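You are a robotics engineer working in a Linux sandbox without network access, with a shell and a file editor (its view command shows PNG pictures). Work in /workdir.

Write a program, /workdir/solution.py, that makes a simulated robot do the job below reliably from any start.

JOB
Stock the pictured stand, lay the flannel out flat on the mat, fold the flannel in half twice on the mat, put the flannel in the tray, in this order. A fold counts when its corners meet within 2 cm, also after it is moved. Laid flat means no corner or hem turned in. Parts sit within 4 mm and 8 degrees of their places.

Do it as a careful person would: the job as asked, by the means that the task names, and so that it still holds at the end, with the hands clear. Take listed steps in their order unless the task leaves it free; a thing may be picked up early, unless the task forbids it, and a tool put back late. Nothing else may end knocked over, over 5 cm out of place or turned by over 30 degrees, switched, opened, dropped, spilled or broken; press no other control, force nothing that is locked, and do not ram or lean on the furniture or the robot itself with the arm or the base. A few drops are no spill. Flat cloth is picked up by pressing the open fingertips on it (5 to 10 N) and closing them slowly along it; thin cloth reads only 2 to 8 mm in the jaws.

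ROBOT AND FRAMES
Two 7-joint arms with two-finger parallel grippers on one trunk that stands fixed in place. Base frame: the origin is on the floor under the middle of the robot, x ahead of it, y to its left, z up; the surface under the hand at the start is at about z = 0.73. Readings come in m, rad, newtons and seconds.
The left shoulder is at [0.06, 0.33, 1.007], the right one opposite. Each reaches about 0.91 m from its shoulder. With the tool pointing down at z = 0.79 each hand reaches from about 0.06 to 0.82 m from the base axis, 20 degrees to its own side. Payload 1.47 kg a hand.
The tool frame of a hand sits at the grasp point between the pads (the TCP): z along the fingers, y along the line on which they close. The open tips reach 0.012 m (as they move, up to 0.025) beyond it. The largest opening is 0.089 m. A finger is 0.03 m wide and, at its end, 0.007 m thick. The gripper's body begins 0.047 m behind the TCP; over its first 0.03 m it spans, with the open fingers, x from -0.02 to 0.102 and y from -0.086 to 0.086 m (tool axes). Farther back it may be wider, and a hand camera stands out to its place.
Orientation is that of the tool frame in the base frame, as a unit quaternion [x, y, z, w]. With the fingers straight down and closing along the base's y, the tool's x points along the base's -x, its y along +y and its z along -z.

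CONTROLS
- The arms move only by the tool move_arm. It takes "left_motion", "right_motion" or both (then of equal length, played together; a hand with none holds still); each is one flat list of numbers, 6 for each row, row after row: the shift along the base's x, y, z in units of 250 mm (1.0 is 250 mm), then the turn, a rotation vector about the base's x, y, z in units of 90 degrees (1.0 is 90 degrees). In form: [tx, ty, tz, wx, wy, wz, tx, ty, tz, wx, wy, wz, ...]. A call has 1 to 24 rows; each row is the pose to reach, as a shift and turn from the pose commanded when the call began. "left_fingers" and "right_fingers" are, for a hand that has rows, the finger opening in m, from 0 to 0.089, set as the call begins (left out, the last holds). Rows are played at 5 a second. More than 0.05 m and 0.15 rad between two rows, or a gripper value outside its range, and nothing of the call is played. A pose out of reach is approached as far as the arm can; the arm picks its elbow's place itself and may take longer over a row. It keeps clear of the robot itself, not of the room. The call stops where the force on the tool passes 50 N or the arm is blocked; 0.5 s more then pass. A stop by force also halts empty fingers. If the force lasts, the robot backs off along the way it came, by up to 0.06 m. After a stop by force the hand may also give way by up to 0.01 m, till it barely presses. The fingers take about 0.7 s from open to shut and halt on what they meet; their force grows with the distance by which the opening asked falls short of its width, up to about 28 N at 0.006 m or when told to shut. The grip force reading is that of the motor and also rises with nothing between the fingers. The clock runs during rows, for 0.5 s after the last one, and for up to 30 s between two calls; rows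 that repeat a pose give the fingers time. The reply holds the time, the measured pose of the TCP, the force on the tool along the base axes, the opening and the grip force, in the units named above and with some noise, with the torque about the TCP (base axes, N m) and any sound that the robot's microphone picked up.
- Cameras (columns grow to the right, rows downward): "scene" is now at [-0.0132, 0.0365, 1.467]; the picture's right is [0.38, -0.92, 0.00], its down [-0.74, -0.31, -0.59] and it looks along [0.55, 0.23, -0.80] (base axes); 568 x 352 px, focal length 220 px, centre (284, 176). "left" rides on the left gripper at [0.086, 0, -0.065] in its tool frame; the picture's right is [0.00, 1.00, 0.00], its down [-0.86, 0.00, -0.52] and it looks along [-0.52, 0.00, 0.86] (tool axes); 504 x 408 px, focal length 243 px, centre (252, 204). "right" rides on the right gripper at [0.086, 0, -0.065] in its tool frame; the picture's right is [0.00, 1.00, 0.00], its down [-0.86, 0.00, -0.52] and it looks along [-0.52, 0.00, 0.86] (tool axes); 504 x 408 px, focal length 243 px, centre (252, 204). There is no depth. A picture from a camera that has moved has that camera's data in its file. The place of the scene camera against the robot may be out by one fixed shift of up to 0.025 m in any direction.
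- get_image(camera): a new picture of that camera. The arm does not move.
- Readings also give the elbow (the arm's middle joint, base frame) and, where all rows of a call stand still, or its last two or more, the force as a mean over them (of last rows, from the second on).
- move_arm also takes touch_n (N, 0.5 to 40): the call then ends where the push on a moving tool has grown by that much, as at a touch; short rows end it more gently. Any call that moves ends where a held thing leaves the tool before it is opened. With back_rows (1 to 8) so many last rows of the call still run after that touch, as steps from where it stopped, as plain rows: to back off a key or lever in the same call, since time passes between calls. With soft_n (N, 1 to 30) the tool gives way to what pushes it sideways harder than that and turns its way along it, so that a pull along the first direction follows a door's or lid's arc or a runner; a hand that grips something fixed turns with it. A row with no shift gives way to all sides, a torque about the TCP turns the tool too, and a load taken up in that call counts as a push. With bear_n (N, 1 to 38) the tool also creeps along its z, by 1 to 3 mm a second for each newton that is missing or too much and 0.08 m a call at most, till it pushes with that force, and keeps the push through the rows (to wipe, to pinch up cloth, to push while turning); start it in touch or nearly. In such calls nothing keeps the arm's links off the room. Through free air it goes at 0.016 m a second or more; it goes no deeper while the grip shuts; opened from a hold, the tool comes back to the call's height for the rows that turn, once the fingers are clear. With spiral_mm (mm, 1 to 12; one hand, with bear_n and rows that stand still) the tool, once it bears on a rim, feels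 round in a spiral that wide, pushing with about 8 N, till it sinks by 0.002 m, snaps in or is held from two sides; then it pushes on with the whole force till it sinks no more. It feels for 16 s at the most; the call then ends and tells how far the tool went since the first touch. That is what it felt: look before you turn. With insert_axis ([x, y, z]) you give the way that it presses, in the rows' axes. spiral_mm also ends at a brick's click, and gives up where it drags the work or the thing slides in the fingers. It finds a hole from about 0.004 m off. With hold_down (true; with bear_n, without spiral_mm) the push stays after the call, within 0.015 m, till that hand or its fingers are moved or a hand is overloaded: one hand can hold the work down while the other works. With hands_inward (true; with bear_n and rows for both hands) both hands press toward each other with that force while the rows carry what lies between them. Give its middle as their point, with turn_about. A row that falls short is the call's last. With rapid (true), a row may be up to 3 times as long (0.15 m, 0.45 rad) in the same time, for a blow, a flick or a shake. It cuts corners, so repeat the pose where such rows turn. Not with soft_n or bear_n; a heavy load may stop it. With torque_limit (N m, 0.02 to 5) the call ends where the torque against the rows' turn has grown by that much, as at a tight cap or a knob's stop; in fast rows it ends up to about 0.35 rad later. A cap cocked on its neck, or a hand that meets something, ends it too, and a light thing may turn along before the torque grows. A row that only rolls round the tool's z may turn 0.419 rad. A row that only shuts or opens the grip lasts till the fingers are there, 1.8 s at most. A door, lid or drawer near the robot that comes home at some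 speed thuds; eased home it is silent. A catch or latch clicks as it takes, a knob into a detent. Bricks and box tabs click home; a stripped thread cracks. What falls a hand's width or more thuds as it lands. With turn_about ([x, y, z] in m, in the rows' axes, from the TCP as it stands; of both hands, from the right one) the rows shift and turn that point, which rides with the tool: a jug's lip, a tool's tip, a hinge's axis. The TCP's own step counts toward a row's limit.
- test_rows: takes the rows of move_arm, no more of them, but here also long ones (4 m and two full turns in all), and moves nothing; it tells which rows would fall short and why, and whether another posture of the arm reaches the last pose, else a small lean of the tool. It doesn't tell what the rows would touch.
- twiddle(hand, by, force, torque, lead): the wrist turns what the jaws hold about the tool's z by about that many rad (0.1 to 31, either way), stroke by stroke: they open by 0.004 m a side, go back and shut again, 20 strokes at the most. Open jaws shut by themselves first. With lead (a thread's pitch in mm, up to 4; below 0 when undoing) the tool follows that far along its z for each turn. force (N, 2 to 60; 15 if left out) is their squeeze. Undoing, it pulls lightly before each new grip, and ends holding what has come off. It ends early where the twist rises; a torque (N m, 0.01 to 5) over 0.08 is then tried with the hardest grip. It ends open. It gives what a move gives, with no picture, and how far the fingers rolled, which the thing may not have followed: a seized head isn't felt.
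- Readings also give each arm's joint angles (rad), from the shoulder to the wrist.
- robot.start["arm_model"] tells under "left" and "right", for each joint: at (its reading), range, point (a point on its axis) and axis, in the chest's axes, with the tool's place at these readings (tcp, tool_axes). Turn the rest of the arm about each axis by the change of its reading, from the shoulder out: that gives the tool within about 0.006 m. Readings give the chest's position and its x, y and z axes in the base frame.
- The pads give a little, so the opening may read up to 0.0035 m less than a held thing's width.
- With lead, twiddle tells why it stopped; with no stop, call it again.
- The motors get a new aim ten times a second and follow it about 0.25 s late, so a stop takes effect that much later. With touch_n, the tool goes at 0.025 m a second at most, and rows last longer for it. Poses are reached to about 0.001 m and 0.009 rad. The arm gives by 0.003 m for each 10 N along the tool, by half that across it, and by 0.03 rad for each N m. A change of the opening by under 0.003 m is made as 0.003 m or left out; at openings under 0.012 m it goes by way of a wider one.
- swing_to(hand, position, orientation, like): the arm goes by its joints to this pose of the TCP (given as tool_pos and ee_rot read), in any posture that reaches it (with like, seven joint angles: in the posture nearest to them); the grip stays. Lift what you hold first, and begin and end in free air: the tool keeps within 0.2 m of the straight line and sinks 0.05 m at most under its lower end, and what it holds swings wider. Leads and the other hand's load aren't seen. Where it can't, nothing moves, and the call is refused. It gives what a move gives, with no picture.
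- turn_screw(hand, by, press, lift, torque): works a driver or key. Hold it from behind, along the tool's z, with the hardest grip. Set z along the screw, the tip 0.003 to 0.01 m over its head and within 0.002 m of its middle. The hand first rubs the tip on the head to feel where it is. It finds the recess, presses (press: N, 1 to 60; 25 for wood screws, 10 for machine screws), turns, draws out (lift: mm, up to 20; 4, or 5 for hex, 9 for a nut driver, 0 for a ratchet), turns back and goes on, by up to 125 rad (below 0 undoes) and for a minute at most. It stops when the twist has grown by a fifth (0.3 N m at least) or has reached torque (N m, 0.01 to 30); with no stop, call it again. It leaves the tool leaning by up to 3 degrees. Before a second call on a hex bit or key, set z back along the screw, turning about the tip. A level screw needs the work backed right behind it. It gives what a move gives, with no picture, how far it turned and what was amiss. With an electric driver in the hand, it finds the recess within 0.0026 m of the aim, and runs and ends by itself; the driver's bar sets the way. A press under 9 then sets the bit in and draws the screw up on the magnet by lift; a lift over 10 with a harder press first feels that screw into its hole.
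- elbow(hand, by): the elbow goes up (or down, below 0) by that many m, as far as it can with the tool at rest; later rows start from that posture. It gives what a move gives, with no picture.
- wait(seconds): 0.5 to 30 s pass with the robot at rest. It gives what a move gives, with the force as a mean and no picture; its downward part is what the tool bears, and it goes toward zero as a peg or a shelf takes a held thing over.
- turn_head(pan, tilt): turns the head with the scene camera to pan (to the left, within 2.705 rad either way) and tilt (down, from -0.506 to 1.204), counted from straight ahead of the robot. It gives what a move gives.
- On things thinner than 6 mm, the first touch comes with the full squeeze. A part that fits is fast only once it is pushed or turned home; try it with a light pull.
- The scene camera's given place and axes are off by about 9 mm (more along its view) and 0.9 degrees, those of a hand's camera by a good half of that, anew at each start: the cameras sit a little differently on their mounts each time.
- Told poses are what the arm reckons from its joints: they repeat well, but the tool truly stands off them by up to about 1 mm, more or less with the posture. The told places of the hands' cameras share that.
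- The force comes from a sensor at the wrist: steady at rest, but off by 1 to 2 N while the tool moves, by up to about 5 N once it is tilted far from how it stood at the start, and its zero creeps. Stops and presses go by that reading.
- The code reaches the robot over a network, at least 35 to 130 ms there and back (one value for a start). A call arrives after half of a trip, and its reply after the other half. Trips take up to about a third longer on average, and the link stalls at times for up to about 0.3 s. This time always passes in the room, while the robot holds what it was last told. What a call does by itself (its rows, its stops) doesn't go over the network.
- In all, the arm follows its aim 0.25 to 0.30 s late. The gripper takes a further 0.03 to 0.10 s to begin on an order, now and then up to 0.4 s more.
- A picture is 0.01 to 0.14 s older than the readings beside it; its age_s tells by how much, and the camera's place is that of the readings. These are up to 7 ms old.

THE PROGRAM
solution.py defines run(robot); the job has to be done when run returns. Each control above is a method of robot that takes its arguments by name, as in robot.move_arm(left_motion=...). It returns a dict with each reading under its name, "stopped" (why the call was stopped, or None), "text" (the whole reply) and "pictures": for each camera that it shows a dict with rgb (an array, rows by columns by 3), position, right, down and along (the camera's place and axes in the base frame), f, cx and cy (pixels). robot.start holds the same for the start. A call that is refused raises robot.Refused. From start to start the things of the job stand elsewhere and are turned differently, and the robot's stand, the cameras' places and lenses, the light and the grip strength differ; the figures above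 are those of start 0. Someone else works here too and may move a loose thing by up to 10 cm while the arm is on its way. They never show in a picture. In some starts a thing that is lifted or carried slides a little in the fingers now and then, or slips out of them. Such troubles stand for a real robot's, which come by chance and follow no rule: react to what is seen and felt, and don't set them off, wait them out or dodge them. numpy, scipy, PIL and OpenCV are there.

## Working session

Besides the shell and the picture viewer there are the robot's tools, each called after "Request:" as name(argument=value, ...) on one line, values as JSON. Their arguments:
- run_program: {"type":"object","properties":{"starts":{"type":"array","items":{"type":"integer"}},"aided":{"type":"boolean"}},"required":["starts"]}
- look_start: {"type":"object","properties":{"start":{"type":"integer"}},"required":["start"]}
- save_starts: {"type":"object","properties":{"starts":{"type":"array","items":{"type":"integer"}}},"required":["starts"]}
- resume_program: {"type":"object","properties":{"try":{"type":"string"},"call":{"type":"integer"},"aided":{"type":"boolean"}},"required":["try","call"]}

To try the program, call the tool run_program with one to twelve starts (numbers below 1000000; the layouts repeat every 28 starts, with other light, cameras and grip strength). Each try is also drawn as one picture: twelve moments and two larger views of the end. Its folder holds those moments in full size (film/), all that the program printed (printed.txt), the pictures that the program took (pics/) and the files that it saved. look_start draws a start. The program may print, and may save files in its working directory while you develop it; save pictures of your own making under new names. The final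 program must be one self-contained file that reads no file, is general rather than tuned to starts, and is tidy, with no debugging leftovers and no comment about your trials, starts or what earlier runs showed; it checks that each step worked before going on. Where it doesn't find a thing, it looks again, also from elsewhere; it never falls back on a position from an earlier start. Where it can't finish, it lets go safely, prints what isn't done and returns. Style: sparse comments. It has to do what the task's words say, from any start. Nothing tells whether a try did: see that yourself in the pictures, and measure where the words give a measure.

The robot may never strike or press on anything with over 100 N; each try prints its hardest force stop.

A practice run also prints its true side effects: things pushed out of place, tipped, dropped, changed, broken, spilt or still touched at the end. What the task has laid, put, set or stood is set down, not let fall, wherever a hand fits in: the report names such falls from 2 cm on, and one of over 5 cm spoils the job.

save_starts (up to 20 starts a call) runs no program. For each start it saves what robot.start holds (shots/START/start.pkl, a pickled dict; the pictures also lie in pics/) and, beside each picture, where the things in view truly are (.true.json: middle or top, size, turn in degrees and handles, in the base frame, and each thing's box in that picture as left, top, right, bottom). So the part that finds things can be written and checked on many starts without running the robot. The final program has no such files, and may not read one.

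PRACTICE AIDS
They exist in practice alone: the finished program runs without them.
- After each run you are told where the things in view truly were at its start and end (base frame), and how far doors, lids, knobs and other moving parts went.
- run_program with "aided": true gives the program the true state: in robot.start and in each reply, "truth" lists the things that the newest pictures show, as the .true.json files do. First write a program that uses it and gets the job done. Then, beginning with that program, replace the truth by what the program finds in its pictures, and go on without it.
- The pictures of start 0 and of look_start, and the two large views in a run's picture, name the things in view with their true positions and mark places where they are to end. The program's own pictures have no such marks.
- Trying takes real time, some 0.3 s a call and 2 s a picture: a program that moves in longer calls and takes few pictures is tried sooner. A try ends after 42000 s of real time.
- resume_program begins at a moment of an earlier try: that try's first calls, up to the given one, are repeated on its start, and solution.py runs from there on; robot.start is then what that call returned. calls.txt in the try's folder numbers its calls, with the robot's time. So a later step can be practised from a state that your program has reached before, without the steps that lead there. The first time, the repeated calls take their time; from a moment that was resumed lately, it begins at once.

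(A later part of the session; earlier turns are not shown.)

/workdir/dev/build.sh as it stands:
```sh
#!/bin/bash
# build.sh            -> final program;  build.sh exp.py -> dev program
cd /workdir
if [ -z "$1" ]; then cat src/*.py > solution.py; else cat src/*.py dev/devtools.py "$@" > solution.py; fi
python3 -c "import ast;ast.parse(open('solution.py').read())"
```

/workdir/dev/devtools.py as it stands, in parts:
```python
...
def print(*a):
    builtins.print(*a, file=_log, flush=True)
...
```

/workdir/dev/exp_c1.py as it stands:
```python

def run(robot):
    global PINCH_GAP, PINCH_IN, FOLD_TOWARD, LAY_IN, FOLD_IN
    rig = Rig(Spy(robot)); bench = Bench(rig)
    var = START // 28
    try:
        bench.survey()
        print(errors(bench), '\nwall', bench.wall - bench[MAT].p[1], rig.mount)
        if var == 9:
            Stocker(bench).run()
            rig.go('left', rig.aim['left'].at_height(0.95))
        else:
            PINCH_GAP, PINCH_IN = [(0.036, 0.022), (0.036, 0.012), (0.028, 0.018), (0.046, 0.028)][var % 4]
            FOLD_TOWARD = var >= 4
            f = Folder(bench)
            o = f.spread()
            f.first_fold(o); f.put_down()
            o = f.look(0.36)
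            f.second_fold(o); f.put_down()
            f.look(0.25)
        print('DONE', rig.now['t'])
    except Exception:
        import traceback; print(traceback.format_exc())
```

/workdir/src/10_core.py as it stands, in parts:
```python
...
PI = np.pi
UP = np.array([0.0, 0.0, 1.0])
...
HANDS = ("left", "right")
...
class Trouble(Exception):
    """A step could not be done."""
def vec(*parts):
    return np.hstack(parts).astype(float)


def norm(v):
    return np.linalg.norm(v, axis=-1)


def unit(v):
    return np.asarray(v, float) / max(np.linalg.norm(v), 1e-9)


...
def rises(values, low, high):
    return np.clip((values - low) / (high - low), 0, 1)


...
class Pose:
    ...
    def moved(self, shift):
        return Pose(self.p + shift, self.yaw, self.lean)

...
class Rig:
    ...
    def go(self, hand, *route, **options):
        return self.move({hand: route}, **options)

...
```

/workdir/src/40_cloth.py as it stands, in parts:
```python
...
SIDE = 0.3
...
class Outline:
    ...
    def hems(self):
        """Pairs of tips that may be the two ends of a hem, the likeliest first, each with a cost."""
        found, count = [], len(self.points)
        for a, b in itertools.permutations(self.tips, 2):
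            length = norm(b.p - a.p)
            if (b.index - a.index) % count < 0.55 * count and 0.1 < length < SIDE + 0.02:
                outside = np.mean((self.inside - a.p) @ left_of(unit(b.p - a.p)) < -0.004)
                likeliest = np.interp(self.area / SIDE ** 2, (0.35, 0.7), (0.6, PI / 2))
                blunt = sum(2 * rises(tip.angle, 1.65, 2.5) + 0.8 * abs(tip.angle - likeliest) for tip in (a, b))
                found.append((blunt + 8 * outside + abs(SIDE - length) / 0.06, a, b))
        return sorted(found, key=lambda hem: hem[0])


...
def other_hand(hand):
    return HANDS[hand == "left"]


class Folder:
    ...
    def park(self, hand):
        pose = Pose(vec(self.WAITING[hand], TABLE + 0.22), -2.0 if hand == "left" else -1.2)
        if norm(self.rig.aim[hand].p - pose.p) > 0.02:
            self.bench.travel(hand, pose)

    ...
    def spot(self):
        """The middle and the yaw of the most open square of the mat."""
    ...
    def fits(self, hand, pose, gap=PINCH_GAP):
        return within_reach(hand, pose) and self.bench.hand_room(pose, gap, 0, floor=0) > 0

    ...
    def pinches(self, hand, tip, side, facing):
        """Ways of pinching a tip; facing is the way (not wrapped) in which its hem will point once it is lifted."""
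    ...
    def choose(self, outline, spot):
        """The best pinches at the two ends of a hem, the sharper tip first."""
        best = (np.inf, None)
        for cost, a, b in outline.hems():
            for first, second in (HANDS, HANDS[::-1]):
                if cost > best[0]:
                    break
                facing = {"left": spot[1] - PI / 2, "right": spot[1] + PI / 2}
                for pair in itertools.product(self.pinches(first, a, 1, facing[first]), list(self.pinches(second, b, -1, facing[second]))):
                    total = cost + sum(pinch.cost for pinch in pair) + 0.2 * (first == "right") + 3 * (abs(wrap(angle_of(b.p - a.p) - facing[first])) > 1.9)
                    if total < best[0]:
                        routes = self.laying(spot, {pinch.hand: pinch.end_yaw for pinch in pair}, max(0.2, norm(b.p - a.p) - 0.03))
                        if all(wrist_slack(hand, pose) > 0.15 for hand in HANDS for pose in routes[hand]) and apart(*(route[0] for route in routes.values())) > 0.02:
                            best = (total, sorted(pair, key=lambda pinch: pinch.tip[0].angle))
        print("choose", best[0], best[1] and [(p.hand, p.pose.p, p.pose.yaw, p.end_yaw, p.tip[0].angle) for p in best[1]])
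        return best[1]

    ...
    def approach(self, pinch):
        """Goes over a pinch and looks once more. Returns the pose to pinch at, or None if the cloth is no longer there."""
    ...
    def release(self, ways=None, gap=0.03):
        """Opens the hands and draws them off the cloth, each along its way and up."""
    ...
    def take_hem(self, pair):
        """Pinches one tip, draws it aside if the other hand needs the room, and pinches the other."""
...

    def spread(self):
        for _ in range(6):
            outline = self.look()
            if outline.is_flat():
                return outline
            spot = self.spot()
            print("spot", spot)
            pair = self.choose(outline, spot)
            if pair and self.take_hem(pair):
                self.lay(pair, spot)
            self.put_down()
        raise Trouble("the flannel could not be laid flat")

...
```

```bash
cd /workdir && python3 - <<'E'
S='src/40_cloth.py'
s=open(S).read()
def sub(old,new):
    global s
    assert s.count(old)==1,(s.count(old),old); s=s.replace(old,new)
sub('''        found, count = [], len(self.points)
''','''        found, count, spread = [], len(self.points), rises(self.area / SIDE ** 2, 0.35, 0.7)
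''')
sub('''                likeliest = np.interp(self.area / SIDE ** 2, (0.35, 0.7), (0.6, PI / 2))
                blunt = sum(2 * rises(tip.angle, 1.65, 2.5) + 0.8 * abs(tip.angle - likeliest) for tip in (a, b))
                found.append((blunt + 8 * outside + abs(SIDE - length) / 0.06, a, b))
''','''                blunt = sum(2 * rises(tip.angle, 1.7, 2.5) + 0.8 * abs(tip.angle - 0.6 - spread) for tip in (a, b))
                found.append((blunt + 14 * outside + abs(SIDE - length) * (4 + 14 * spread), a, b))
''')
sub('''        best = (np.inf, None)
        for cost, a, b in outline.hems():
''','''        hems = outline.hems()
        best = (hems[0][0] + 2 if hems else 0, None)
        for cost, a, b in hems:
''')
sub('''    def spread(self):
''','''    def draw_in(self, outline, spot):
        """Drags the flannel by a tip toward the robot's side of the spot, where both hands reach it."""
        hems, options = outline.hems(), []
        for tip, hand in itertools.product(outline.tips, HANDS):
            goals = [spot[0] + [-0.13, y] for y in (-0.07, 0.07)]
            goal = goals[0] if norm(goals[0] - tip.p) > 0.06 else goals[1]
            pull = unit(goal - tip.p)
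            cost = tip.angle - (pull @ unit(tip.p - outline.middle)) - any(tip is end for hem in hems[:1] for end in hem[1:])
            for pinch in itertools.chain(*(self.pinches(hand, tip, side, 0) for side in (1, -1))):
                end = pinch.pose.moved(vec(goal - tip.p, 0.012))
                if self.fits(hand, end):
                    options.append((cost + 0.1 * pinch.cost, pinch, end))
        if not options:
            raise Trouble("the flannel lies where no hand can pinch it")
        _, pinch, end = min(options, key=lambda option: option[0])
        print("draw in", pinch.hand, pinch.pose.p, end.p)
        self.park(other_hand(pinch.hand))
        pose = self.approach(pinch)
        if pose and self.pinch(pinch.hand, pose):
            self.rig.go(pinch.hand, pose.moved(0.03 * UP), end.moved(0.01 * UP), end, step=0.025, rest=1)
            self.release()

    def spread(self):
''')
sub('''            if pair and self.take_hem(pair):
''','''            if pair is None:
                self.draw_in(outline, spot)
            elif self.take_hem(pair):
''')
open(S,'w').write(s)
E
python3 dev/t_cloth.py 2>&1 | sed 's/np.float64//g; s/array//g' | grep -v '^   t' | python3 -c "
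import sys,re
for l in sys.stdin: print(re.sub(r'(\.\d\d)\d+',r'\1',l)[:170],end='')"; dev/build.sh dev/exp_c1.py
```

```text
1 True 0.30 [-0.03   0.04] -0.05 [((2.66), [0.53, 0.14], [0.55, 0.34]), ((3.3), [0.55, 0.34], [0.44, 0.32])] [[0.54, 0.30], [0.36, 0.24]]
choose 2.90 [('right', ([0.51, 0.15, 0.75]), -4.85, (-4.75), (1.34)), ('left', ([0.53, 0.32, 0.75]), -1.32, (-1.62), (1.76))]
10 False 0.40 [-0.02  0.  ] -0.0 [((2.92), [0.44, 0.4], [0.57, 0.21]), ((4.33), [0.44, 0.4], [0.51, 0.26])] [[0.64, 0.41], [0.43, 0.36]]
choose 4.92 None
13 True 0.35 [-0.03 -0.05 ] -0.0 [((3.28), [0.53, 0.13], [0.63, 0.29]), ((4.05), [0.63, 0.29], [0.38, 0.3])] [[0.55, 0.31], [0.37, 0.27]]
choose 4.77 [('right', ([0.54, 0.14, 0.75]), -1.40, (-1.84), (1.19)), ('left', ([0.41, 0.21, 0.75]), -0.73, (-1.57), (2.34))]
15 True 0.25 [-0.01 -0.02 ] -0.0 [((3.41), [0.57, 0.2], [0.53, 0.36]), ((3.94), [0.49, 0.35], [0.38, 0.25])] [[0.51, 0.35], [0.37, 0.24]]
choose 4.11 [('right', ([0.40, 0.25, 0.75]), -1.81, (-1.57), (1.68)), ('left', ([0.50, 0.33, 0.75]), -1.91, (-1.57), (2.05))]
22 True 0.33 [-0.03  0.05 ] -0.0 [((2.82), [0.48, 0.2], [0.31, 0.13]), ((2.95), [0.31, 0.13], [0.48, -0.0])] [[0.48, 0.19], [0.30, 0.12]]
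choose 3.05 [('right', ([0.33, 0.13, 0.75]), -2.27, (-1.57), (1.46)), ('left', ([0.49, 0.17, 0.75]), -1.94, (-1.57), (1.87))]
27 True 0.31 [-0.05  0.07 ] -0.0 [((1.74), [0.53, 0.37], [0.4, 0.29]), ((1.78), [0.4, 0.29], [0.34, 0.21])] [[0.47, 0.35], [0.33, 0.21]]
choose 1.95 [('right', ([0.35, 0.22, 0.75]), -2.42, (-2.35), (0.89)), ('left', ([0.41, 0.26 , 0.75]), -2.17, (-1.57), (1.39))]
4 True 0.35 [-0.02   0.03] -0.0 [((2.25), [0.36, 0.25], [0.52, 0.14]), ((3.42), [0.54, 0.35], [0.36, 0.25])] [[0.53, 0.34], [0.35, 0.24]]
choose 2.52 [('left', ([0.37, 0.26, 0.75]), -3.22, (-4.64), (1.31)), ('right', ([0.54, 0.15, 0.75]), -4.64, (-4.71), (1.51))]
7 True 0.42 [-0.01 -0.01 ] -0.0 [((2.62), [0.37, 0.29], [0.56, 0.15]), ((3.61), [0.57, 0.37], [0.37, 0.29])] [[0.56, 0.37], [0.36, 0.29]]
choose 4.61 None
0 True 0.37 [-0.02 -0.04 ] -0.0 [((2.91), [0.48, 0.36], [0.35, 0.21]), ((3.43), [0.48, 0.36], [0.4, 0.28])] [[0.49, 0.35], [0.35, 0.20]]
choose 3.06 [('right', ([0.37, 0.21 , 0.75]), -1.89, (-1.73), (1.25)), ('left', ([0.50, 0.34, 0.75]), -1.90, (-1.57), (1.93))]
11 True 0.28 [-0.02  0.04 ] -0.0 [((3.0), [0.62, 0.26], [0.56, 0.46]), ((3.56), [0.56, 0.46], [0.47, 0.42])] [[0.55, 0.43], [0.41, 0.34]]
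choose 5.00 None
```

```bash
cd /workdir && python3 - <<'E'
S='src/40_cloth.py'
s=open(S).read()
s=s.replace("abs(SIDE - length) * (4 + 14 * spread), a, b))","abs(SIDE - length) * (4 + 14 * spread) + 25 * max(0, 0.16 - length), a, b))")
open(S,'w').write(s)
E
dev/build.sh dev/exp_c1.py
```

```text
(no output)
```

Request:
run_program(starts=[0,30,60,89,118,147,183,222,256,265,263,260], aided=true)

```text
start 0: the program ran to its end; ended at 428 s after 273 calls; force stops 0; side effects: none; picture: runs/010_start0/film.png
truly, at the start (base frame, m): polishing stand middle [0.632, 0.645, 0.751], turned -30.0 degrees; wax tin middle [0.445, 0.584, 0.756], turned -62.0 degrees; buffing block middle [0.362, 0.487, 0.756], turned -48.0 degrees; rouge bar middle [0.512, 0.53, 0.767], turned 122.0 degrees; wax tin lid middle [0.322, 0.665, 0.745], turned 9.0 degrees; flannel middle [0.484, 0.218, 0.748], its own corners [[0.351, 0.205, 0.731], [0.416, 0.176, 0.731], [0.568, 0.163, 0.731], [0.491, 0.354, 0.731]], 30% lying open; mat top [0.5, 0.245, 0.73], turned -90.0 degrees; cloth tray top [0.451, -0.131, 0.734], turned -93.0 degrees; tray middle [0.451, -0.131, 0.741], turned -93.0 degrees; polishing board middle [0.478, 0.598, 0.735], turned -92.0 degrees
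truly, at the end (base frame, m): polishing stand middle [0.632, 0.645, 0.751], turned -30.0 degrees; flannel middle [0.47, 0.211, 0.734], its own corners [[0.323, 0.339, 0.767], [0.321, 0.072, 0.731], [0.631, 0.116, 0.731], [0.625, 0.373, 0.733]], 82% lying open; mat top [0.5, 0.245, 0.73], turned -90.0 degrees; cloth tray top [0.451, -0.131, 0.734], turned -93.0 degrees; tray middle [0.451, -0.131, 0.741], turned -93.0 degrees; polishing board middle [0.478, 0.598, 0.735], turned -92.0 degrees

start 30: the program ran to its end; ended at 271 s after 167 calls; force stops 0; side effects: none; picture: runs/010_start30/film.png
truly, at the start (base frame, m): polishing stand middle [0.592, 0.573, 0.751], turned -136.0 degrees; wax tin middle [0.395, 0.549, 0.756], turned -3.0 degrees; buffing block middle [0.389, 0.421, 0.756], turned -62.0 degrees; rouge bar middle [0.267, 0.687, 0.741], turned 6.0 degrees; wax tin lid middle [0.273, 0.497, 0.745], turned 4.0 degrees; flannel middle [0.453, 0.226, 0.751], its own corners [[0.32, 0.219, 0.733], [0.379, 0.179, 0.731], [0.519, 0.161, 0.731], [0.471, 0.356, 0.731]], 28% lying open; mat top [0.45, 0.195, 0.73], turned -90.0 degrees; cloth tray top [0.437, -0.099, 0.734], turned -80.0 degrees; tray middle [0.437, -0.099, 0.741], turned -80.0 degrees; polishing board middle [0.428, 0.541, 0.735], turned -89.0 degrees
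truly, at the end (base frame, m): polishing stand middle [0.592, 0.573, 0.751], turned -136.0 degrees; wax tin middle [0.395, 0.549, 0.756], turned -3.0 degrees; buffing block middle [0.389, 0.421, 0.756], turned -62.0 degrees; rouge bar middle [0.267, 0.687, 0.741], turned 6.0 degrees; wax tin lid middle [0.273, 0.497, 0.745], turned 4.0 degrees; flannel middle [0.523, 0.305, 0.738], its own corners [[0.578, 0.34, 0.743], [0.552, 0.26, 0.754], [0.568, 0.41, 0.731], [0.586, 0.397, 0.761]], 28% lying open; mat top [0.45, 0.195, 0.73], turned -90.0 degrees; cloth tray top [0.437, -0.099, 0.734], turned -80.0 degrees; tray middle [0.437, -0.099, 0.741], turned -80.0 degrees; leaflet middle [0.753, 0.24, 0.863], turned -93.0 degrees

start 60: the program ran to its end; ended at 291 s after 176 calls; force stops 0; side effects: none; picture: runs/010_start60/film.png
truly, at the start (base frame, m): polishing stand middle [0.652, 0.615, 0.75], turned -10.0 degrees; wax tin middle [0.503, 0.517, 0.756], turned 178.0 degrees; buffing block middle [0.394, 0.469, 0.754], turned 103.0 degrees; rouge bar middle [0.299, 0.497, 0.757], turned 88.0 degrees; wax tin lid middle [0.302, 0.628, 0.743], turned -114.0 degrees; flannel middle [0.486, 0.227, 0.749], its own corners [[0.355, 0.25, 0.731], [0.403, 0.199, 0.731], [0.561, 0.151, 0.731], [0.536, 0.344, 0.732]], 27% lying open; mat top [0.5, 0.245, 0.73], turned -90.0 degrees; cloth tray top [0.496, -0.038, 0.734], turned -96.0 degrees; tray middle [0.496, -0.038, 0.741], turned -96.0 degrees
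truly, at the end (base frame, m): polishing stand middle [0.652, 0.615, 0.75], turned -10.0 degrees; wax tin middle [0.503, 0.517, 0.756], turned 178.0 degrees; buffing block middle [0.394, 0.469, 0.754], turned 103.0 degrees; rouge bar middle [0.299, 0.497, 0.757], turned 88.0 degrees; wax tin lid middle [0.302, 0.628, 0.743], turned -114.0 degrees; flannel middle [0.489, 0.292, 0.734], its own corners [[0.346, 0.145, 0.731], [0.594, 0.145, 0.731], [0.59, 0.463, 0.731], [0.329, 0.429, 0.732]], 74% lying open; mat top [0.5, 0.245, 0.73], turned -90.0 degrees; cloth tray top [0.496, -0.038, 0.734], turned -96.0 degrees; polishing board middle [0.475, 0.595, 0.735], turned -89.0 degrees; tray middle [0.496, -0.038, 0.741], turned -96.0 degrees

start 89: the program ran to its end; ended at 197 s after 122 calls; force stops 0; side effects: none; picture: runs/010_start89/film.png
truly, at the start (base frame, m): polishing stand middle [0.534, 0.43, 0.751], turned -170.0 degrees; wax tin middle [0.579, 0.63, 0.756], turned -79.0 degrees; buffing block middle [0.313, 0.528, 0.759], turned -59.0 degrees; rouge bar middle [0.378, 0.465, 0.767], turned 94.0 degrees; wax tin lid middle [0.324, 0.616, 0.745], turned 105.0 degrees; flannel middle [0.459, 0.19, 0.75], its own corners [[0.328, 0.223, 0.74], [0.369, 0.171, 0.731], [0.485, 0.109, 0.731], [0.504, 0.307, 0.731]], 28% lying open; mat top [0.45, 0.195, 0.73], turned -90.0 degrees; cloth tray top [0.405, -0.158, 0.734], turned -117.0 degrees; polishing board middle [0.444, 0.544, 0.735], turned -96.0 degrees; tray middle [0.405, -0.158, 0.741], turned -117.0 degrees
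truly, at the end (base frame, m): polishing stand middle [0.534, 0.44, 0.751], turned -174.0 degrees; wax tin middle [0.579, 0.63, 0.756], turned -79.0 degrees; buffing block middle [0.313, 0.528, 0.759], turned -59.0 degrees; rouge bar middle [0.378, 0.465, 0.767], turned 94.0 degrees; wax tin lid middle [0.324, 0.616, 0.745], turned 105.0 degrees; flannel middle [0.517, 0.305, 0.738], its own corners [[0.55, 0.396, 0.731], [0.496, 0.27, 0.743], [0.593, 0.378, 0.731], [0.548, 0.379, 0.734]], 23% lying open; mat top [0.45, 0.195, 0.73], turned -90.0 degrees; cloth tray top [0.405, -0.158, 0.734], turned -117.0 degrees; tray middle [0.405, -0.158, 0.741], turned -117.0 degrees; leaflet middle [0.81, 0.296, 0.863], turned -109.0 degrees

start 118: the program ran to its end; ended at 358 s after 202 calls; force stops 0; side effects: none; picture: runs/010_start118/film.png
truly, at the start (base frame, m): polishing stand middle [0.565, 0.591, 0.751], turned 142.0 degrees; wax tin middle [0.28, 0.513, 0.756], turned 150.0 degrees; buffing block middle [0.259, 0.671, 0.753], turned 108.0 degrees; rouge bar middle [0.494, 0.421, 0.757], turned 19.0 degrees; wax tin lid middle [0.391, 0.469, 0.745], turned 96.0 degrees; flannel middle [0.454, 0.212, 0.752], its own corners [[0.323, 0.209, 0.735], [0.383, 0.177, 0.731], [0.542, 0.162, 0.731], [0.477, 0.338, 0.732]], 20% lying open; mat top [0.45, 0.195, 0.73], turned -90.0 degrees; cloth tray top [0.416, -0.117, 0.734], turned -98.0 degrees; tray middle [0.416, -0.117, 0.741], turned -98.0 degrees; polishing board middle [0.431, 0.544, 0.735], turned -91.0 degrees
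truly, at the end (base frame, m): polishing stand middle [0.565, 0.591, 0.751], turned 142.0 degrees; wax tin middle [0.28, 0.513, 0.756], turned 150.0 degrees; rouge bar middle [0.494, 0.421, 0.757], turned 19.0 degrees; wax tin lid middle [0.391, 0.469, 0.745], turned 96.0 degrees; flannel middle [0.366, 0.255, 0.737], its own corners [[0.276, 0.354, 0.731], [0.26, 0.179, 0.731], [0.371, 0.256, 0.733], [0.316, 0.368, 0.734]], 33% lying open; mat top [0.45, 0.195, 0.73], turned -90.0 degrees; cloth tray top [0.416, -0.117, 0.734], turned -98.0 degrees; tray middle [0.416, -0.117, 0.741], turned -98.0 degrees

start 147: the program ran to its end; ended at 375 s after 232 calls; force stops 0; side effects: none; picture: runs/010_start147/film.png
truly, at the start (base frame, m): polishing stand middle [0.51, 0.739, 0.751], turned 68.0 degrees; wax tin middle [0.3, 0.522, 0.753], turned -128.0 degrees; buffing block middle [0.368, 0.649, 0.759], turned 68.0 degrees; rouge bar middle [0.317, 0.787, 0.741], turned -180.0 degrees; wax tin lid middle [0.258, 0.658, 0.745], turned -88.0 degrees; flannel middle [0.499, 0.251, 0.748], its own corners [[0.364, 0.293, 0.731], [0.414, 0.239, 0.731], [0.568, 0.157, 0.731], [0.56, 0.377, 0.731]], 32% lying open; mat top [0.45, 0.295, 0.73], turned -90.0 degrees; cloth tray top [0.398, -0.06, 0.734], turned -72.0 degrees; polishing board middle [0.425, 0.64, 0.735], turned -90.0 degrees; tray middle [0.398, -0.06, 0.741], turned -72.0 degrees
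truly, at the end (base frame, m): polishing stand middle [0.51, 0.739, 0.751], turned 68.0 degrees; wax tin middle [0.3, 0.522, 0.753], turned -128.0 degrees; flannel middle [0.442, 0.292, 0.732], its own corners [[0.592, 0.472, 0.731], [0.271, 0.433, 0.74], [0.288, 0.114, 0.733], [0.565, 0.152, 0.731]], 96% lying open; mat top [0.45, 0.295, 0.73], turned -90.0 degrees; cloth tray top [0.398, -0.06, 0.734], turned -72.0 degrees; tray middle [0.398, -0.06, 0.741], turned -72.0 degrees; polishing board middle [0.425, 0.64, 0.735], turned -90.0 degrees

start 183: the program ran to its end; ended at 482 s after 310 calls; force stops 0; side effects: none; picture: runs/010_start183/film.png
truly, at the start (base frame, m): polishing stand middle [0.6, 0.54, 0.751], turned 39.0 degrees; wax tin middle [0.442, 0.63, 0.756], turned -46.0 degrees; buffing block middle [0.331, 0.449, 0.755], turned 58.0 degrees; rouge bar middle [0.363, 0.568, 0.767], turned 170.0 degrees; wax tin lid middle [0.422, 0.529, 0.745], turned -180.0 degrees; flannel middle [0.496, 0.233, 0.753], its own corners [[0.376, 0.248, 0.744], [0.426, 0.195, 0.731], [0.583, 0.183, 0.731], [0.514, 0.351, 0.731]], 19% lying open; mat top [0.45, 0.195, 0.73], turned -90.0 degrees; cloth tray top [0.368, -0.178, 0.734], turned -97.0 degrees; polishing board middle [0.437, 0.55, 0.735], turned -105.0 degrees; tray middle [0.368, -0.178, 0.741], turned -97.0 degrees
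truly, at the end (base frame, m): polishing stand middle [0.6, 0.54, 0.751], turned 39.0 degrees; buffing block middle [0.331, 0.449, 0.755], turned 58.0 degrees; flannel middle [0.404, 0.219, 0.734], its own corners [[0.286, 0.032, 0.731], [0.599, 0.113, 0.737], [0.483, 0.427, 0.731], [0.273, 0.333, 0.731]], 84% lying open; mat top [0.45, 0.195, 0.73], turned -90.0 degrees; cloth tray top [0.368, -0.178, 0.734], turned -97.0 degrees; tray middle [0.368, -0.178, 0.741], turned -97.0 degrees; polishing board middle [0.437, 0.55, 0.735], turned -105.0 degrees

start 222: the program ran to its end; ended at 331 s after 191 calls; force stops 0; side effects: none; picture: runs/010_start222/film.png
truly, at the start (base frame, m): polishing stand middle [0.569, 0.454, 0.751], turned 98.0 degrees; wax tin middle [0.337, 0.587, 0.756], turned 38.0 degrees; buffing block middle [0.422, 0.663, 0.755], turned 40.0 degrees; rouge bar middle [0.271, 0.437, 0.767], turned -109.0 degrees; wax tin lid middle [0.378, 0.422, 0.742], turned -107.0 degrees; flannel middle [0.528, 0.249, 0.753], its own corners [[0.407, 0.246, 0.733], [0.461, 0.222, 0.731], [0.59, 0.184, 0.74], [0.531, 0.357, 0.751]], 18% lying open; mat top [0.45, 0.195, 0.73], turned -90.0 degrees; cloth tray top [0.403, -0.143, 0.734], turned -115.0 degrees; polishing board middle [0.425, 0.54, 0.735], turned -90.0 degrees; tray middle [0.403, -0.143, 0.741], turned -115.0 degrees
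truly, at the end (base frame, m): polishing stand middle [0.569, 0.454, 0.751], turned 98.0 degrees; wax tin middle [0.337, 0.587, 0.756], turned 38.0 degrees; buffing block middle [0.422, 0.663, 0.755], turned 40.0 degrees; rouge bar middle [0.271, 0.437, 0.767], turned -109.0 degrees; wax tin lid middle [0.378, 0.422, 0.742], turned -107.0 degrees; flannel middle [0.455, 0.165, 0.733], its own corners [[0.296, 0.327, 0.731], [0.299, 0.016, 0.74], [0.606, -0.009, 0.731], [0.62, 0.323, 0.732]], 89% lying open; mat top [0.45, 0.195, 0.73], turned -90.0 degrees; cloth tray top [0.403, -0.143, 0.734], turned -115.0 degrees; tray middle [0.403, -0.143, 0.741], turned -115.0 degrees

start 256: the program ran to its end; ended at 289 s after 211 calls; force stops 0; side effects: none; picture: runs/010_start256/film.png
truly, at the start (base frame, m): polishing stand middle [0.652, 0.614, 0.75], turned -10.0 degrees; wax tin middle [0.503, 0.516, 0.756], turned 178.0 degrees; buffing block middle [0.394, 0.469, 0.754], turned 103.0 degrees; rouge bar middle [0.299, 0.497, 0.757], turned 88.0 degrees; wax tin lid middle [0.302, 0.628, 0.743], turned -114.0 degrees; flannel middle [0.486, 0.227, 0.749], its own corners [[0.355, 0.249, 0.731], [0.403, 0.198, 0.731], [0.561, 0.151, 0.731], [0.536, 0.344, 0.732]], 27% lying open; mat top [0.5, 0.245, 0.73], turned -90.0 degrees; cloth tray top [0.496, -0.039, 0.734], turned -96.0 degrees; tray middle [0.496, -0.039, 0.741], turned -96.0 degrees
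truly, at the end (base frame, m): polishing stand middle [0.561, 0.618, 0.751], turned -9.0 degrees; wax tin middle [0.506, 0.626, 0.764], turned -176.0 degrees; buffing block middle [0.571, 0.617, 0.767], turned 171.0 degrees; rouge bar middle [0.629, 0.609, 0.775], turned 80.0 degrees; wax tin lid middle [0.506, 0.626, 0.779], turned -108.0 degrees; flannel middle [0.486, 0.227, 0.749], its own corners [[0.355, 0.249, 0.731], [0.403, 0.198, 0.731], [0.561, 0.151, 0.731], [0.536, 0.344, 0.732]], 27% lying open; mat top [0.5, 0.245, 0.73], turned -90.0 degrees; cloth tray top [0.496, -0.039, 0.734], turned -96.0 degrees; polishing board middle [0.476, 0.595, 0.735], turned -89.0 degrees; tray middle [0.496, -0.039, 0.741], turned -96.0 degrees

start 265: the program ran to its end; ended at 254 s after 189 calls; force stops 0; side effects: none; picture: runs/010_start265/film.png
truly, at the start (base frame, m): polishing stand middle [0.549, 0.441, 0.751], turned 107.0 degrees; wax tin middle [0.515, 0.638, 0.753], turned -19.0 degrees; buffing block middle [0.243, 0.655, 0.754], turned 135.0 degrees; rouge bar middle [0.374, 0.539, 0.767], turned 128.0 degrees; wax tin lid middle [0.396, 0.458, 0.745], turned -48.0 degrees; flannel middle [0.498, 0.21, 0.749], its own corners [[0.378, 0.275, 0.745], [0.407, 0.194, 0.731], [0.537, 0.125, 0.731], [0.553, 0.316, 0.731]], 26% lying open; mat top [0.45, 0.195, 0.73], turned -90.0 degrees; cloth tray top [0.4, -0.178, 0.734], turned -92.0 degrees; leaflet middle [0.716, 0.101, 0.863], turned -95.0 degrees; tray middle [0.4, -0.178, 0.741], turned -92.0 degrees; polishing board middle [0.422, 0.534, 0.735], turned -97.0 degrees
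truly, at the end (base frame, m): polishing stand middle [0.509, 0.502, 0.751], turned 130.0 degrees; wax tin middle [0.546, 0.458, 0.764], turned -21.0 degrees; buffing block middle [0.504, 0.509, 0.767], turned 130.0 degrees; rouge bar middle [0.466, 0.553, 0.775], turned 130.0 degrees; wax tin lid middle [0.546, 0.458, 0.779], turned -53.0 degrees; flannel middle [0.498, 0.21, 0.749], its own corners [[0.378, 0.275, 0.745], [0.407, 0.194, 0.731], [0.537, 0.125, 0.731], [0.553, 0.316, 0.731]], 26% lying open; mat top [0.45, 0.195, 0.73], turned -90.0 degrees; cloth tray top [0.4, -0.178, 0.734], turned -92.0 degrees; polishing board middle [0.422, 0.534, 0.735], turned -97.0 degrees; tray middle [0.4, -0.178, 0.741], turned -92.0 degrees

start 263: the program ran to its end; ended at 282 s after 196 calls; force stops 0; side effects: none; picture: runs/010_start263/film.png
truly, at the start (base frame, m): polishing stand middle [0.487, 0.754, 0.75], turned -57.0 degrees; wax tin middle [0.304, 0.59, 0.756], turned 176.0 degrees; buffing block middle [0.504, 0.589, 0.759], turned 116.0 degrees; rouge bar middle [0.262, 0.78, 0.741], turned 178.0 degrees; wax tin lid middle [0.326, 0.724, 0.745], turned 113.0 degrees; flannel middle [0.538, 0.325, 0.753], its own corners [[0.417, 0.348, 0.745], [0.469, 0.295, 0.731], [0.631, 0.265, 0.731], [0.558, 0.435, 0.735]], 19% lying open; mat top [0.45, 0.295, 0.73], turned -90.0 degrees; cloth tray top [0.47, 0.02, 0.734], turned -80.0 degrees; tray middle [0.47, 0.02, 0.741], turned -80.0 degrees; polishing board middle [0.425, 0.64, 0.735], turned -90.0 degrees
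truly, at the end (base frame, m): polishing stand middle [0.478, 0.714, 0.751], turned -16.0 degrees; wax tin middle [0.423, 0.729, 0.764], turned -169.0 degrees; buffing block middle [0.487, 0.712, 0.767], turned 164.0 degrees; rouge bar middle [0.542, 0.696, 0.775], turned -105.0 degrees; wax tin lid middle [0.423, 0.729, 0.779], turned 120.0 degrees; flannel middle [0.538, 0.325, 0.753], its own corners [[0.417, 0.348, 0.745], [0.469, 0.295, 0.731], [0.631, 0.265, 0.731], [0.558, 0.435, 0.735]], 19% lying open; mat top [0.45, 0.295, 0.73], turned -90.0 degrees; cloth tray top [0.47, 0.02, 0.734], turned -80.0 degrees; polishing board middle [0.425, 0.641, 0.735], turned -90.0 degrees; tray middle [0.47, 0.02, 0.741], turned -80.0 degrees

start 260: the program ran to its end; ended at 239 s after 168 calls; force stops 0; side effects: none; picture: runs/010_start260/film.png
truly, at the start (base frame, m): polishing stand middle [0.594, 0.54, 0.751], turned 161.0 degrees; wax tin middle [0.401, 0.611, 0.756], turned 171.0 degrees; buffing block middle [0.494, 0.675, 0.759], turned -61.0 degrees; rouge bar middle [0.456, 0.588, 0.767], turned 164.0 degrees; wax tin lid middle [0.368, 0.471, 0.742], turned -12.0 degrees; flannel middle [0.471, 0.216, 0.753], its own corners [[0.352, 0.258, 0.746], [0.387, 0.207, 0.731], [0.538, 0.13, 0.731], [0.542, 0.331, 0.733]], 21% lying open; mat top [0.45, 0.245, 0.73], turned -90.0 degrees; cloth tray top [0.461, -0.056, 0.734], turned -122.0 degrees; polishing board middle [0.425, 0.59, 0.735], turned -90.0 degrees; tray middle [0.461, -0.056, 0.741], turned -122.0 degrees; leaflet middle [0.812, 0.207, 0.863], turned -97.0 degrees
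truly, at the end (base frame, m): polishing stand middle [0.506, 0.52, 0.751], turned -176.0 degrees; wax tin middle [0.561, 0.523, 0.764], turned 174.0 degrees; buffing block middle [0.497, 0.519, 0.767], turned -176.0 degrees; rouge bar middle [0.438, 0.514, 0.775], turned -176.0 degrees; wax tin lid middle [0.561, 0.523, 0.779], turned -24.0 degrees; flannel middle [0.471, 0.216, 0.753], its own corners [[0.352, 0.258, 0.746], [0.387, 0.207, 0.731], [0.538, 0.13, 0.731], [0.542, 0.331, 0.733]], 21% lying open; mat top [0.45, 0.245, 0.73], turned -90.0 degrees; cloth tray top [0.461, -0.056, 0.734], turned -122.0 degrees; polishing board middle [0.425, 0.59, 0.735], turned -90.0 degrees; tray middle [0.461, -0.056, 0.741], turned -122.0 degrees
```

```bash
cd /workdir; cat > dev/lg.sh <<'E'
#!/bin/bash
# lg.sh run [width]: compact cloth log
sed -n '/^wall/,$p' /workdir/runs/$1/log.txt | tail -n +2 | sed 's/np.float64//g; s/array//g' | python3 -c "
import sys,re
for l in sys.stdin:
    l=re.sub(r'(\.\d\d\d)\d+',r'\1',l); l=re.sub(r' +',' ',l); l=l.replace('0.','.') if 0 else l
    print(l[:${2:-200}].rstrip())"
E
chmod +x dev/lg.sh; dev/lg.sh 010_start30; echo; dev/lg.sh 010_start89
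```

```text
outline 0.346 [0.139 0.145 0.135 0.220] open 0.28 top 0.804 own 320,219,3 379,179,1 519,161,1 471,356,1
spot (([0.425, 0.229]), (-5.551e-17))
choose 2.481 [('right', ([0.341, 0.224, 0.757]), -2.646, (-2.236), (0.968)), ('left', ([0.476, 0.337, 0.757]), -1.942, (-1.570), (1.911))]
near: no tip right True
pinch right [0.754 3.6 0.754 4.7 0.755 6.4 0.755 6.6 0.754 5.83 ] 0.002
near left [0.868 1.628] -0.123
pinch left [0.755 4.3 0.756 6.3 0.756 5.6 0.756 5.6 0.755 5.59 ] 0.003
stretched 0.2 0.280 [ 1.7 -1.8 0.3] [ 0.2 1.8 -0.3] 0.003 0.002
hang open 0.13 top 1.072 own 601,74,297 570,92,56 621,349,1 615,381,299 [([0.614, 0.367, 1.029]), ([0.615, 0.091, 1.030])] [0.003, 0.002]
laid open 0.81 top 0.786 own 291,73,12 548,93,1 610,392,1 305,382,8 [([0.304, 0.368, 0.737]), ([0.305, 0.090, 0.737])] [0.003, 0.002]
outline 1.081 [0.271 0.305 0.316 0.284] open 0.86 top 0.761 own 307,80,1 548,93,1 610,392,1 287,378,3
spot (([0.425, 0.229]), (-5.551e-17))
choose 0.860 [('right', ([0.308, 0.104, 0.757]), -4.440, (-4.899), (1.242)), ('left', ([0.300, 0.371, 0.757]), -1.485, (-1.570), (1.688))]
near right [ 4.517 -10.446] 0.204
pinch right [0.756 4. 0.756 5.6 0.756 7.1 0.756 6.2 0.756 6.27 ] 0.002
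near left [ 3.003 -8.272] 0.203
pinch left [0.756 3.2 0.756 5.3 0.756 8.1 0.756 5.1 0.755 6.75 ] 0.002
stretched 0.263 0.290 [ 1.8 -0.4 0.3] [0.1 0.6 0. ] 0.002 0.002
hang open 0.17 top 1.043 own 613,76,300 616,90,4 625,418,1 614,391,301 [([0.614, 0.373, 1.029]), ([0.614, 0.085, 1.030])] [0.002, 0.002]
laid open 0.88 top 0.754 own 303,77,9 552,90,1 574,415,1 305,390,10 [([0.305, 0.372, 0.738]), ([0.305, 0.086, 0.737])] [0.002, 0.002]
outline 1.104 [0.289 0.34 0.301 0.324] open 0.89 top 0.747 own 296,70,6 552,90,1 574,415,1 288,392,1
fold plan [((0.151), 'left', ([0.302, 0.384 , 0.757]), -1.509, ([-0.449, -0.027])), ((0.310), 'right', ([0.304, 0.086, 0.757]), -1.559, ([-0.3 , -0.003]))]
pinch left [0.755 3.2 0.756 5. 0.756 7.9 0.756 8.3 0.755 7.09 ] 0.002
pinch right [0.755 3.5 0.756 6.8 0.756 5.3 0.756 6.7 0.756 6.68 ] 0.002
over open 0.44 top 0.757 own 548,75,13 543,89,1 563,415,1 556,408,13 [([0.556, 0.398, 0.742]), ([0.547, 0.089, 0.742])] [0.002, 0.002]
!! 135 ['release', 'fold'] ['right hand out of reach, approached as far as the arm can: row 4 (row 4: the arm is stretched; short by 0.012 m and 0.0 rad)']
!! 137 ['travel', 'park'] ['right hand out of reach, approached as far as the arm can: row 2 (row 2: the arm is stretched; short by 0.031 m and 0.0 rad)']
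outline 0.556 [0.137 0.340 0.143 0.340] open 0.44 top 0.759 own 568,78,25 546,88,1 565,412,1 581,401,28
fold plan [((0.198), 'left', ([0.503, 0.081, 0.757]), -3.200, ([-0.026, -0.449]))]
pinch left [0.757 3.1 0.757 4.6 0.757 5.7 0.757 5.3 0.756 6.27 ] 0.001
over open 0.28 top 0.767 own 577,339,13 552,261,24 568,410,1 586,397,31 [([0.522 , 0.383, 0.742])] [0.001]
outline 0.346 [0.140 0.214 0.144 0.183] open 0.28 top 0.767 own 578,340,13 552,260,24 568,410,1 586,397,31
DONE 271.1

outline 0.354 [0.153 0.135 0.222 0.146] open 0.28 top 0.793 own 328,223,10 369,171,1 485,109,1 504,307,1
spot (([0.430, 0.186]), (-5.551e-17))
choose 2.313 [('right', ([0.346 , 0.217, 0.757]), -3.175, (-2.281), (0.942)), ('left', ([0.519, 0.283, 0.757]), -2.084, (-1.570), (1.844))]
near right [-8.113 -1.700] 0.311
pinch right [0.754 3.6 0.755 6.2 0.755 5.1 0.755 5.1 0.755 5.52 ] 0.001
near left [ 1.839 -0.196] -0.058
pinch left [0.755 4.7 0.756 5.6 0.756 6.1 0.756 6.9 0.756 5.63 ] 0.002
stretched 0.2 0.284 [ 0.4 -1.2 0.4] [ 0.5 1.5 -0.4] 0.002 0.001
hang open 0.1 top 1.072 own 609,38,303 580,46,41 644,339,13 615,336,284 [([0.619, 0.326, 1.030]), ([0.62 , 0.045, 1.03 ])] [0.002, 0.001]
laid open 0.85 top 0.785 own 303,37,16 606,49,5 592,383,1 295,337,1 [([0.310, 0.326, 0.737]), ([0.310, 0.045, 0.737])] [0.002, 0.001]
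outline 1.207 [0.317 0.330 0.327 0.320] open 0.95 top 0.747 own 295,17,1 606,49,5 592,383,1 270,337,1
fold plan [((0.004), 'left', ([0.297, 0.325, 0.757]), -1.418, ([-0.593 , -0.091])), ((0.457), 'right', ([0.321, 0.033, 0.757]), -1.447, ([-0.148, -0.018]))]
pinch left [0.755 4. 0.756 5.2 0.756 6.3 0.756 8.1 0.756 6.95 ] 0.002
pinch right [0.756 3.3 0.756 5.8 0.757 6.8 0.757 5.2 0.756 5. ] 0.002
over open 0.47 top 0.756 own 558,47,3 597,51,5 590,385,1 540,379,10 [([0.558, 0.366, 0.741]), ([0.572, 0.064, 0.741])] [0.002, 0.002]
!! 92 ['travel', 'park'] ['right hand out of reach, approached as far as the arm can: row 2 (row 2: the arm is stretched; short by 0.037 m and 0.0 rad)']
outline 0.585 [0.149 0.337 0.154 0.338] open 0.47 top 0.751 own 561,50,7 597,52,3 591,385,1 545,380,12
fold plan [((0.796), 'left', ([0.524, 0.068, 0.757]), -3.110, ([-0.004, 0.149]))]
pinch left [0.756 3.9 0.756 5.8 0.756 6.3 0.756 5.7 0.756 5.7 ] 0.003
over open 0.22 top 0.776 own 549,344,34 530,288,38 593,378,1 549,378,12 [([0.515, 0.353, 0.743])] [0.003]
outline 0.303 [0.154 0.178 0.132 0.163 ] open 0.23 top 0.768 own 550,396,1 496,270,13 593,378,1 548,379,4
DONE 196.9
```

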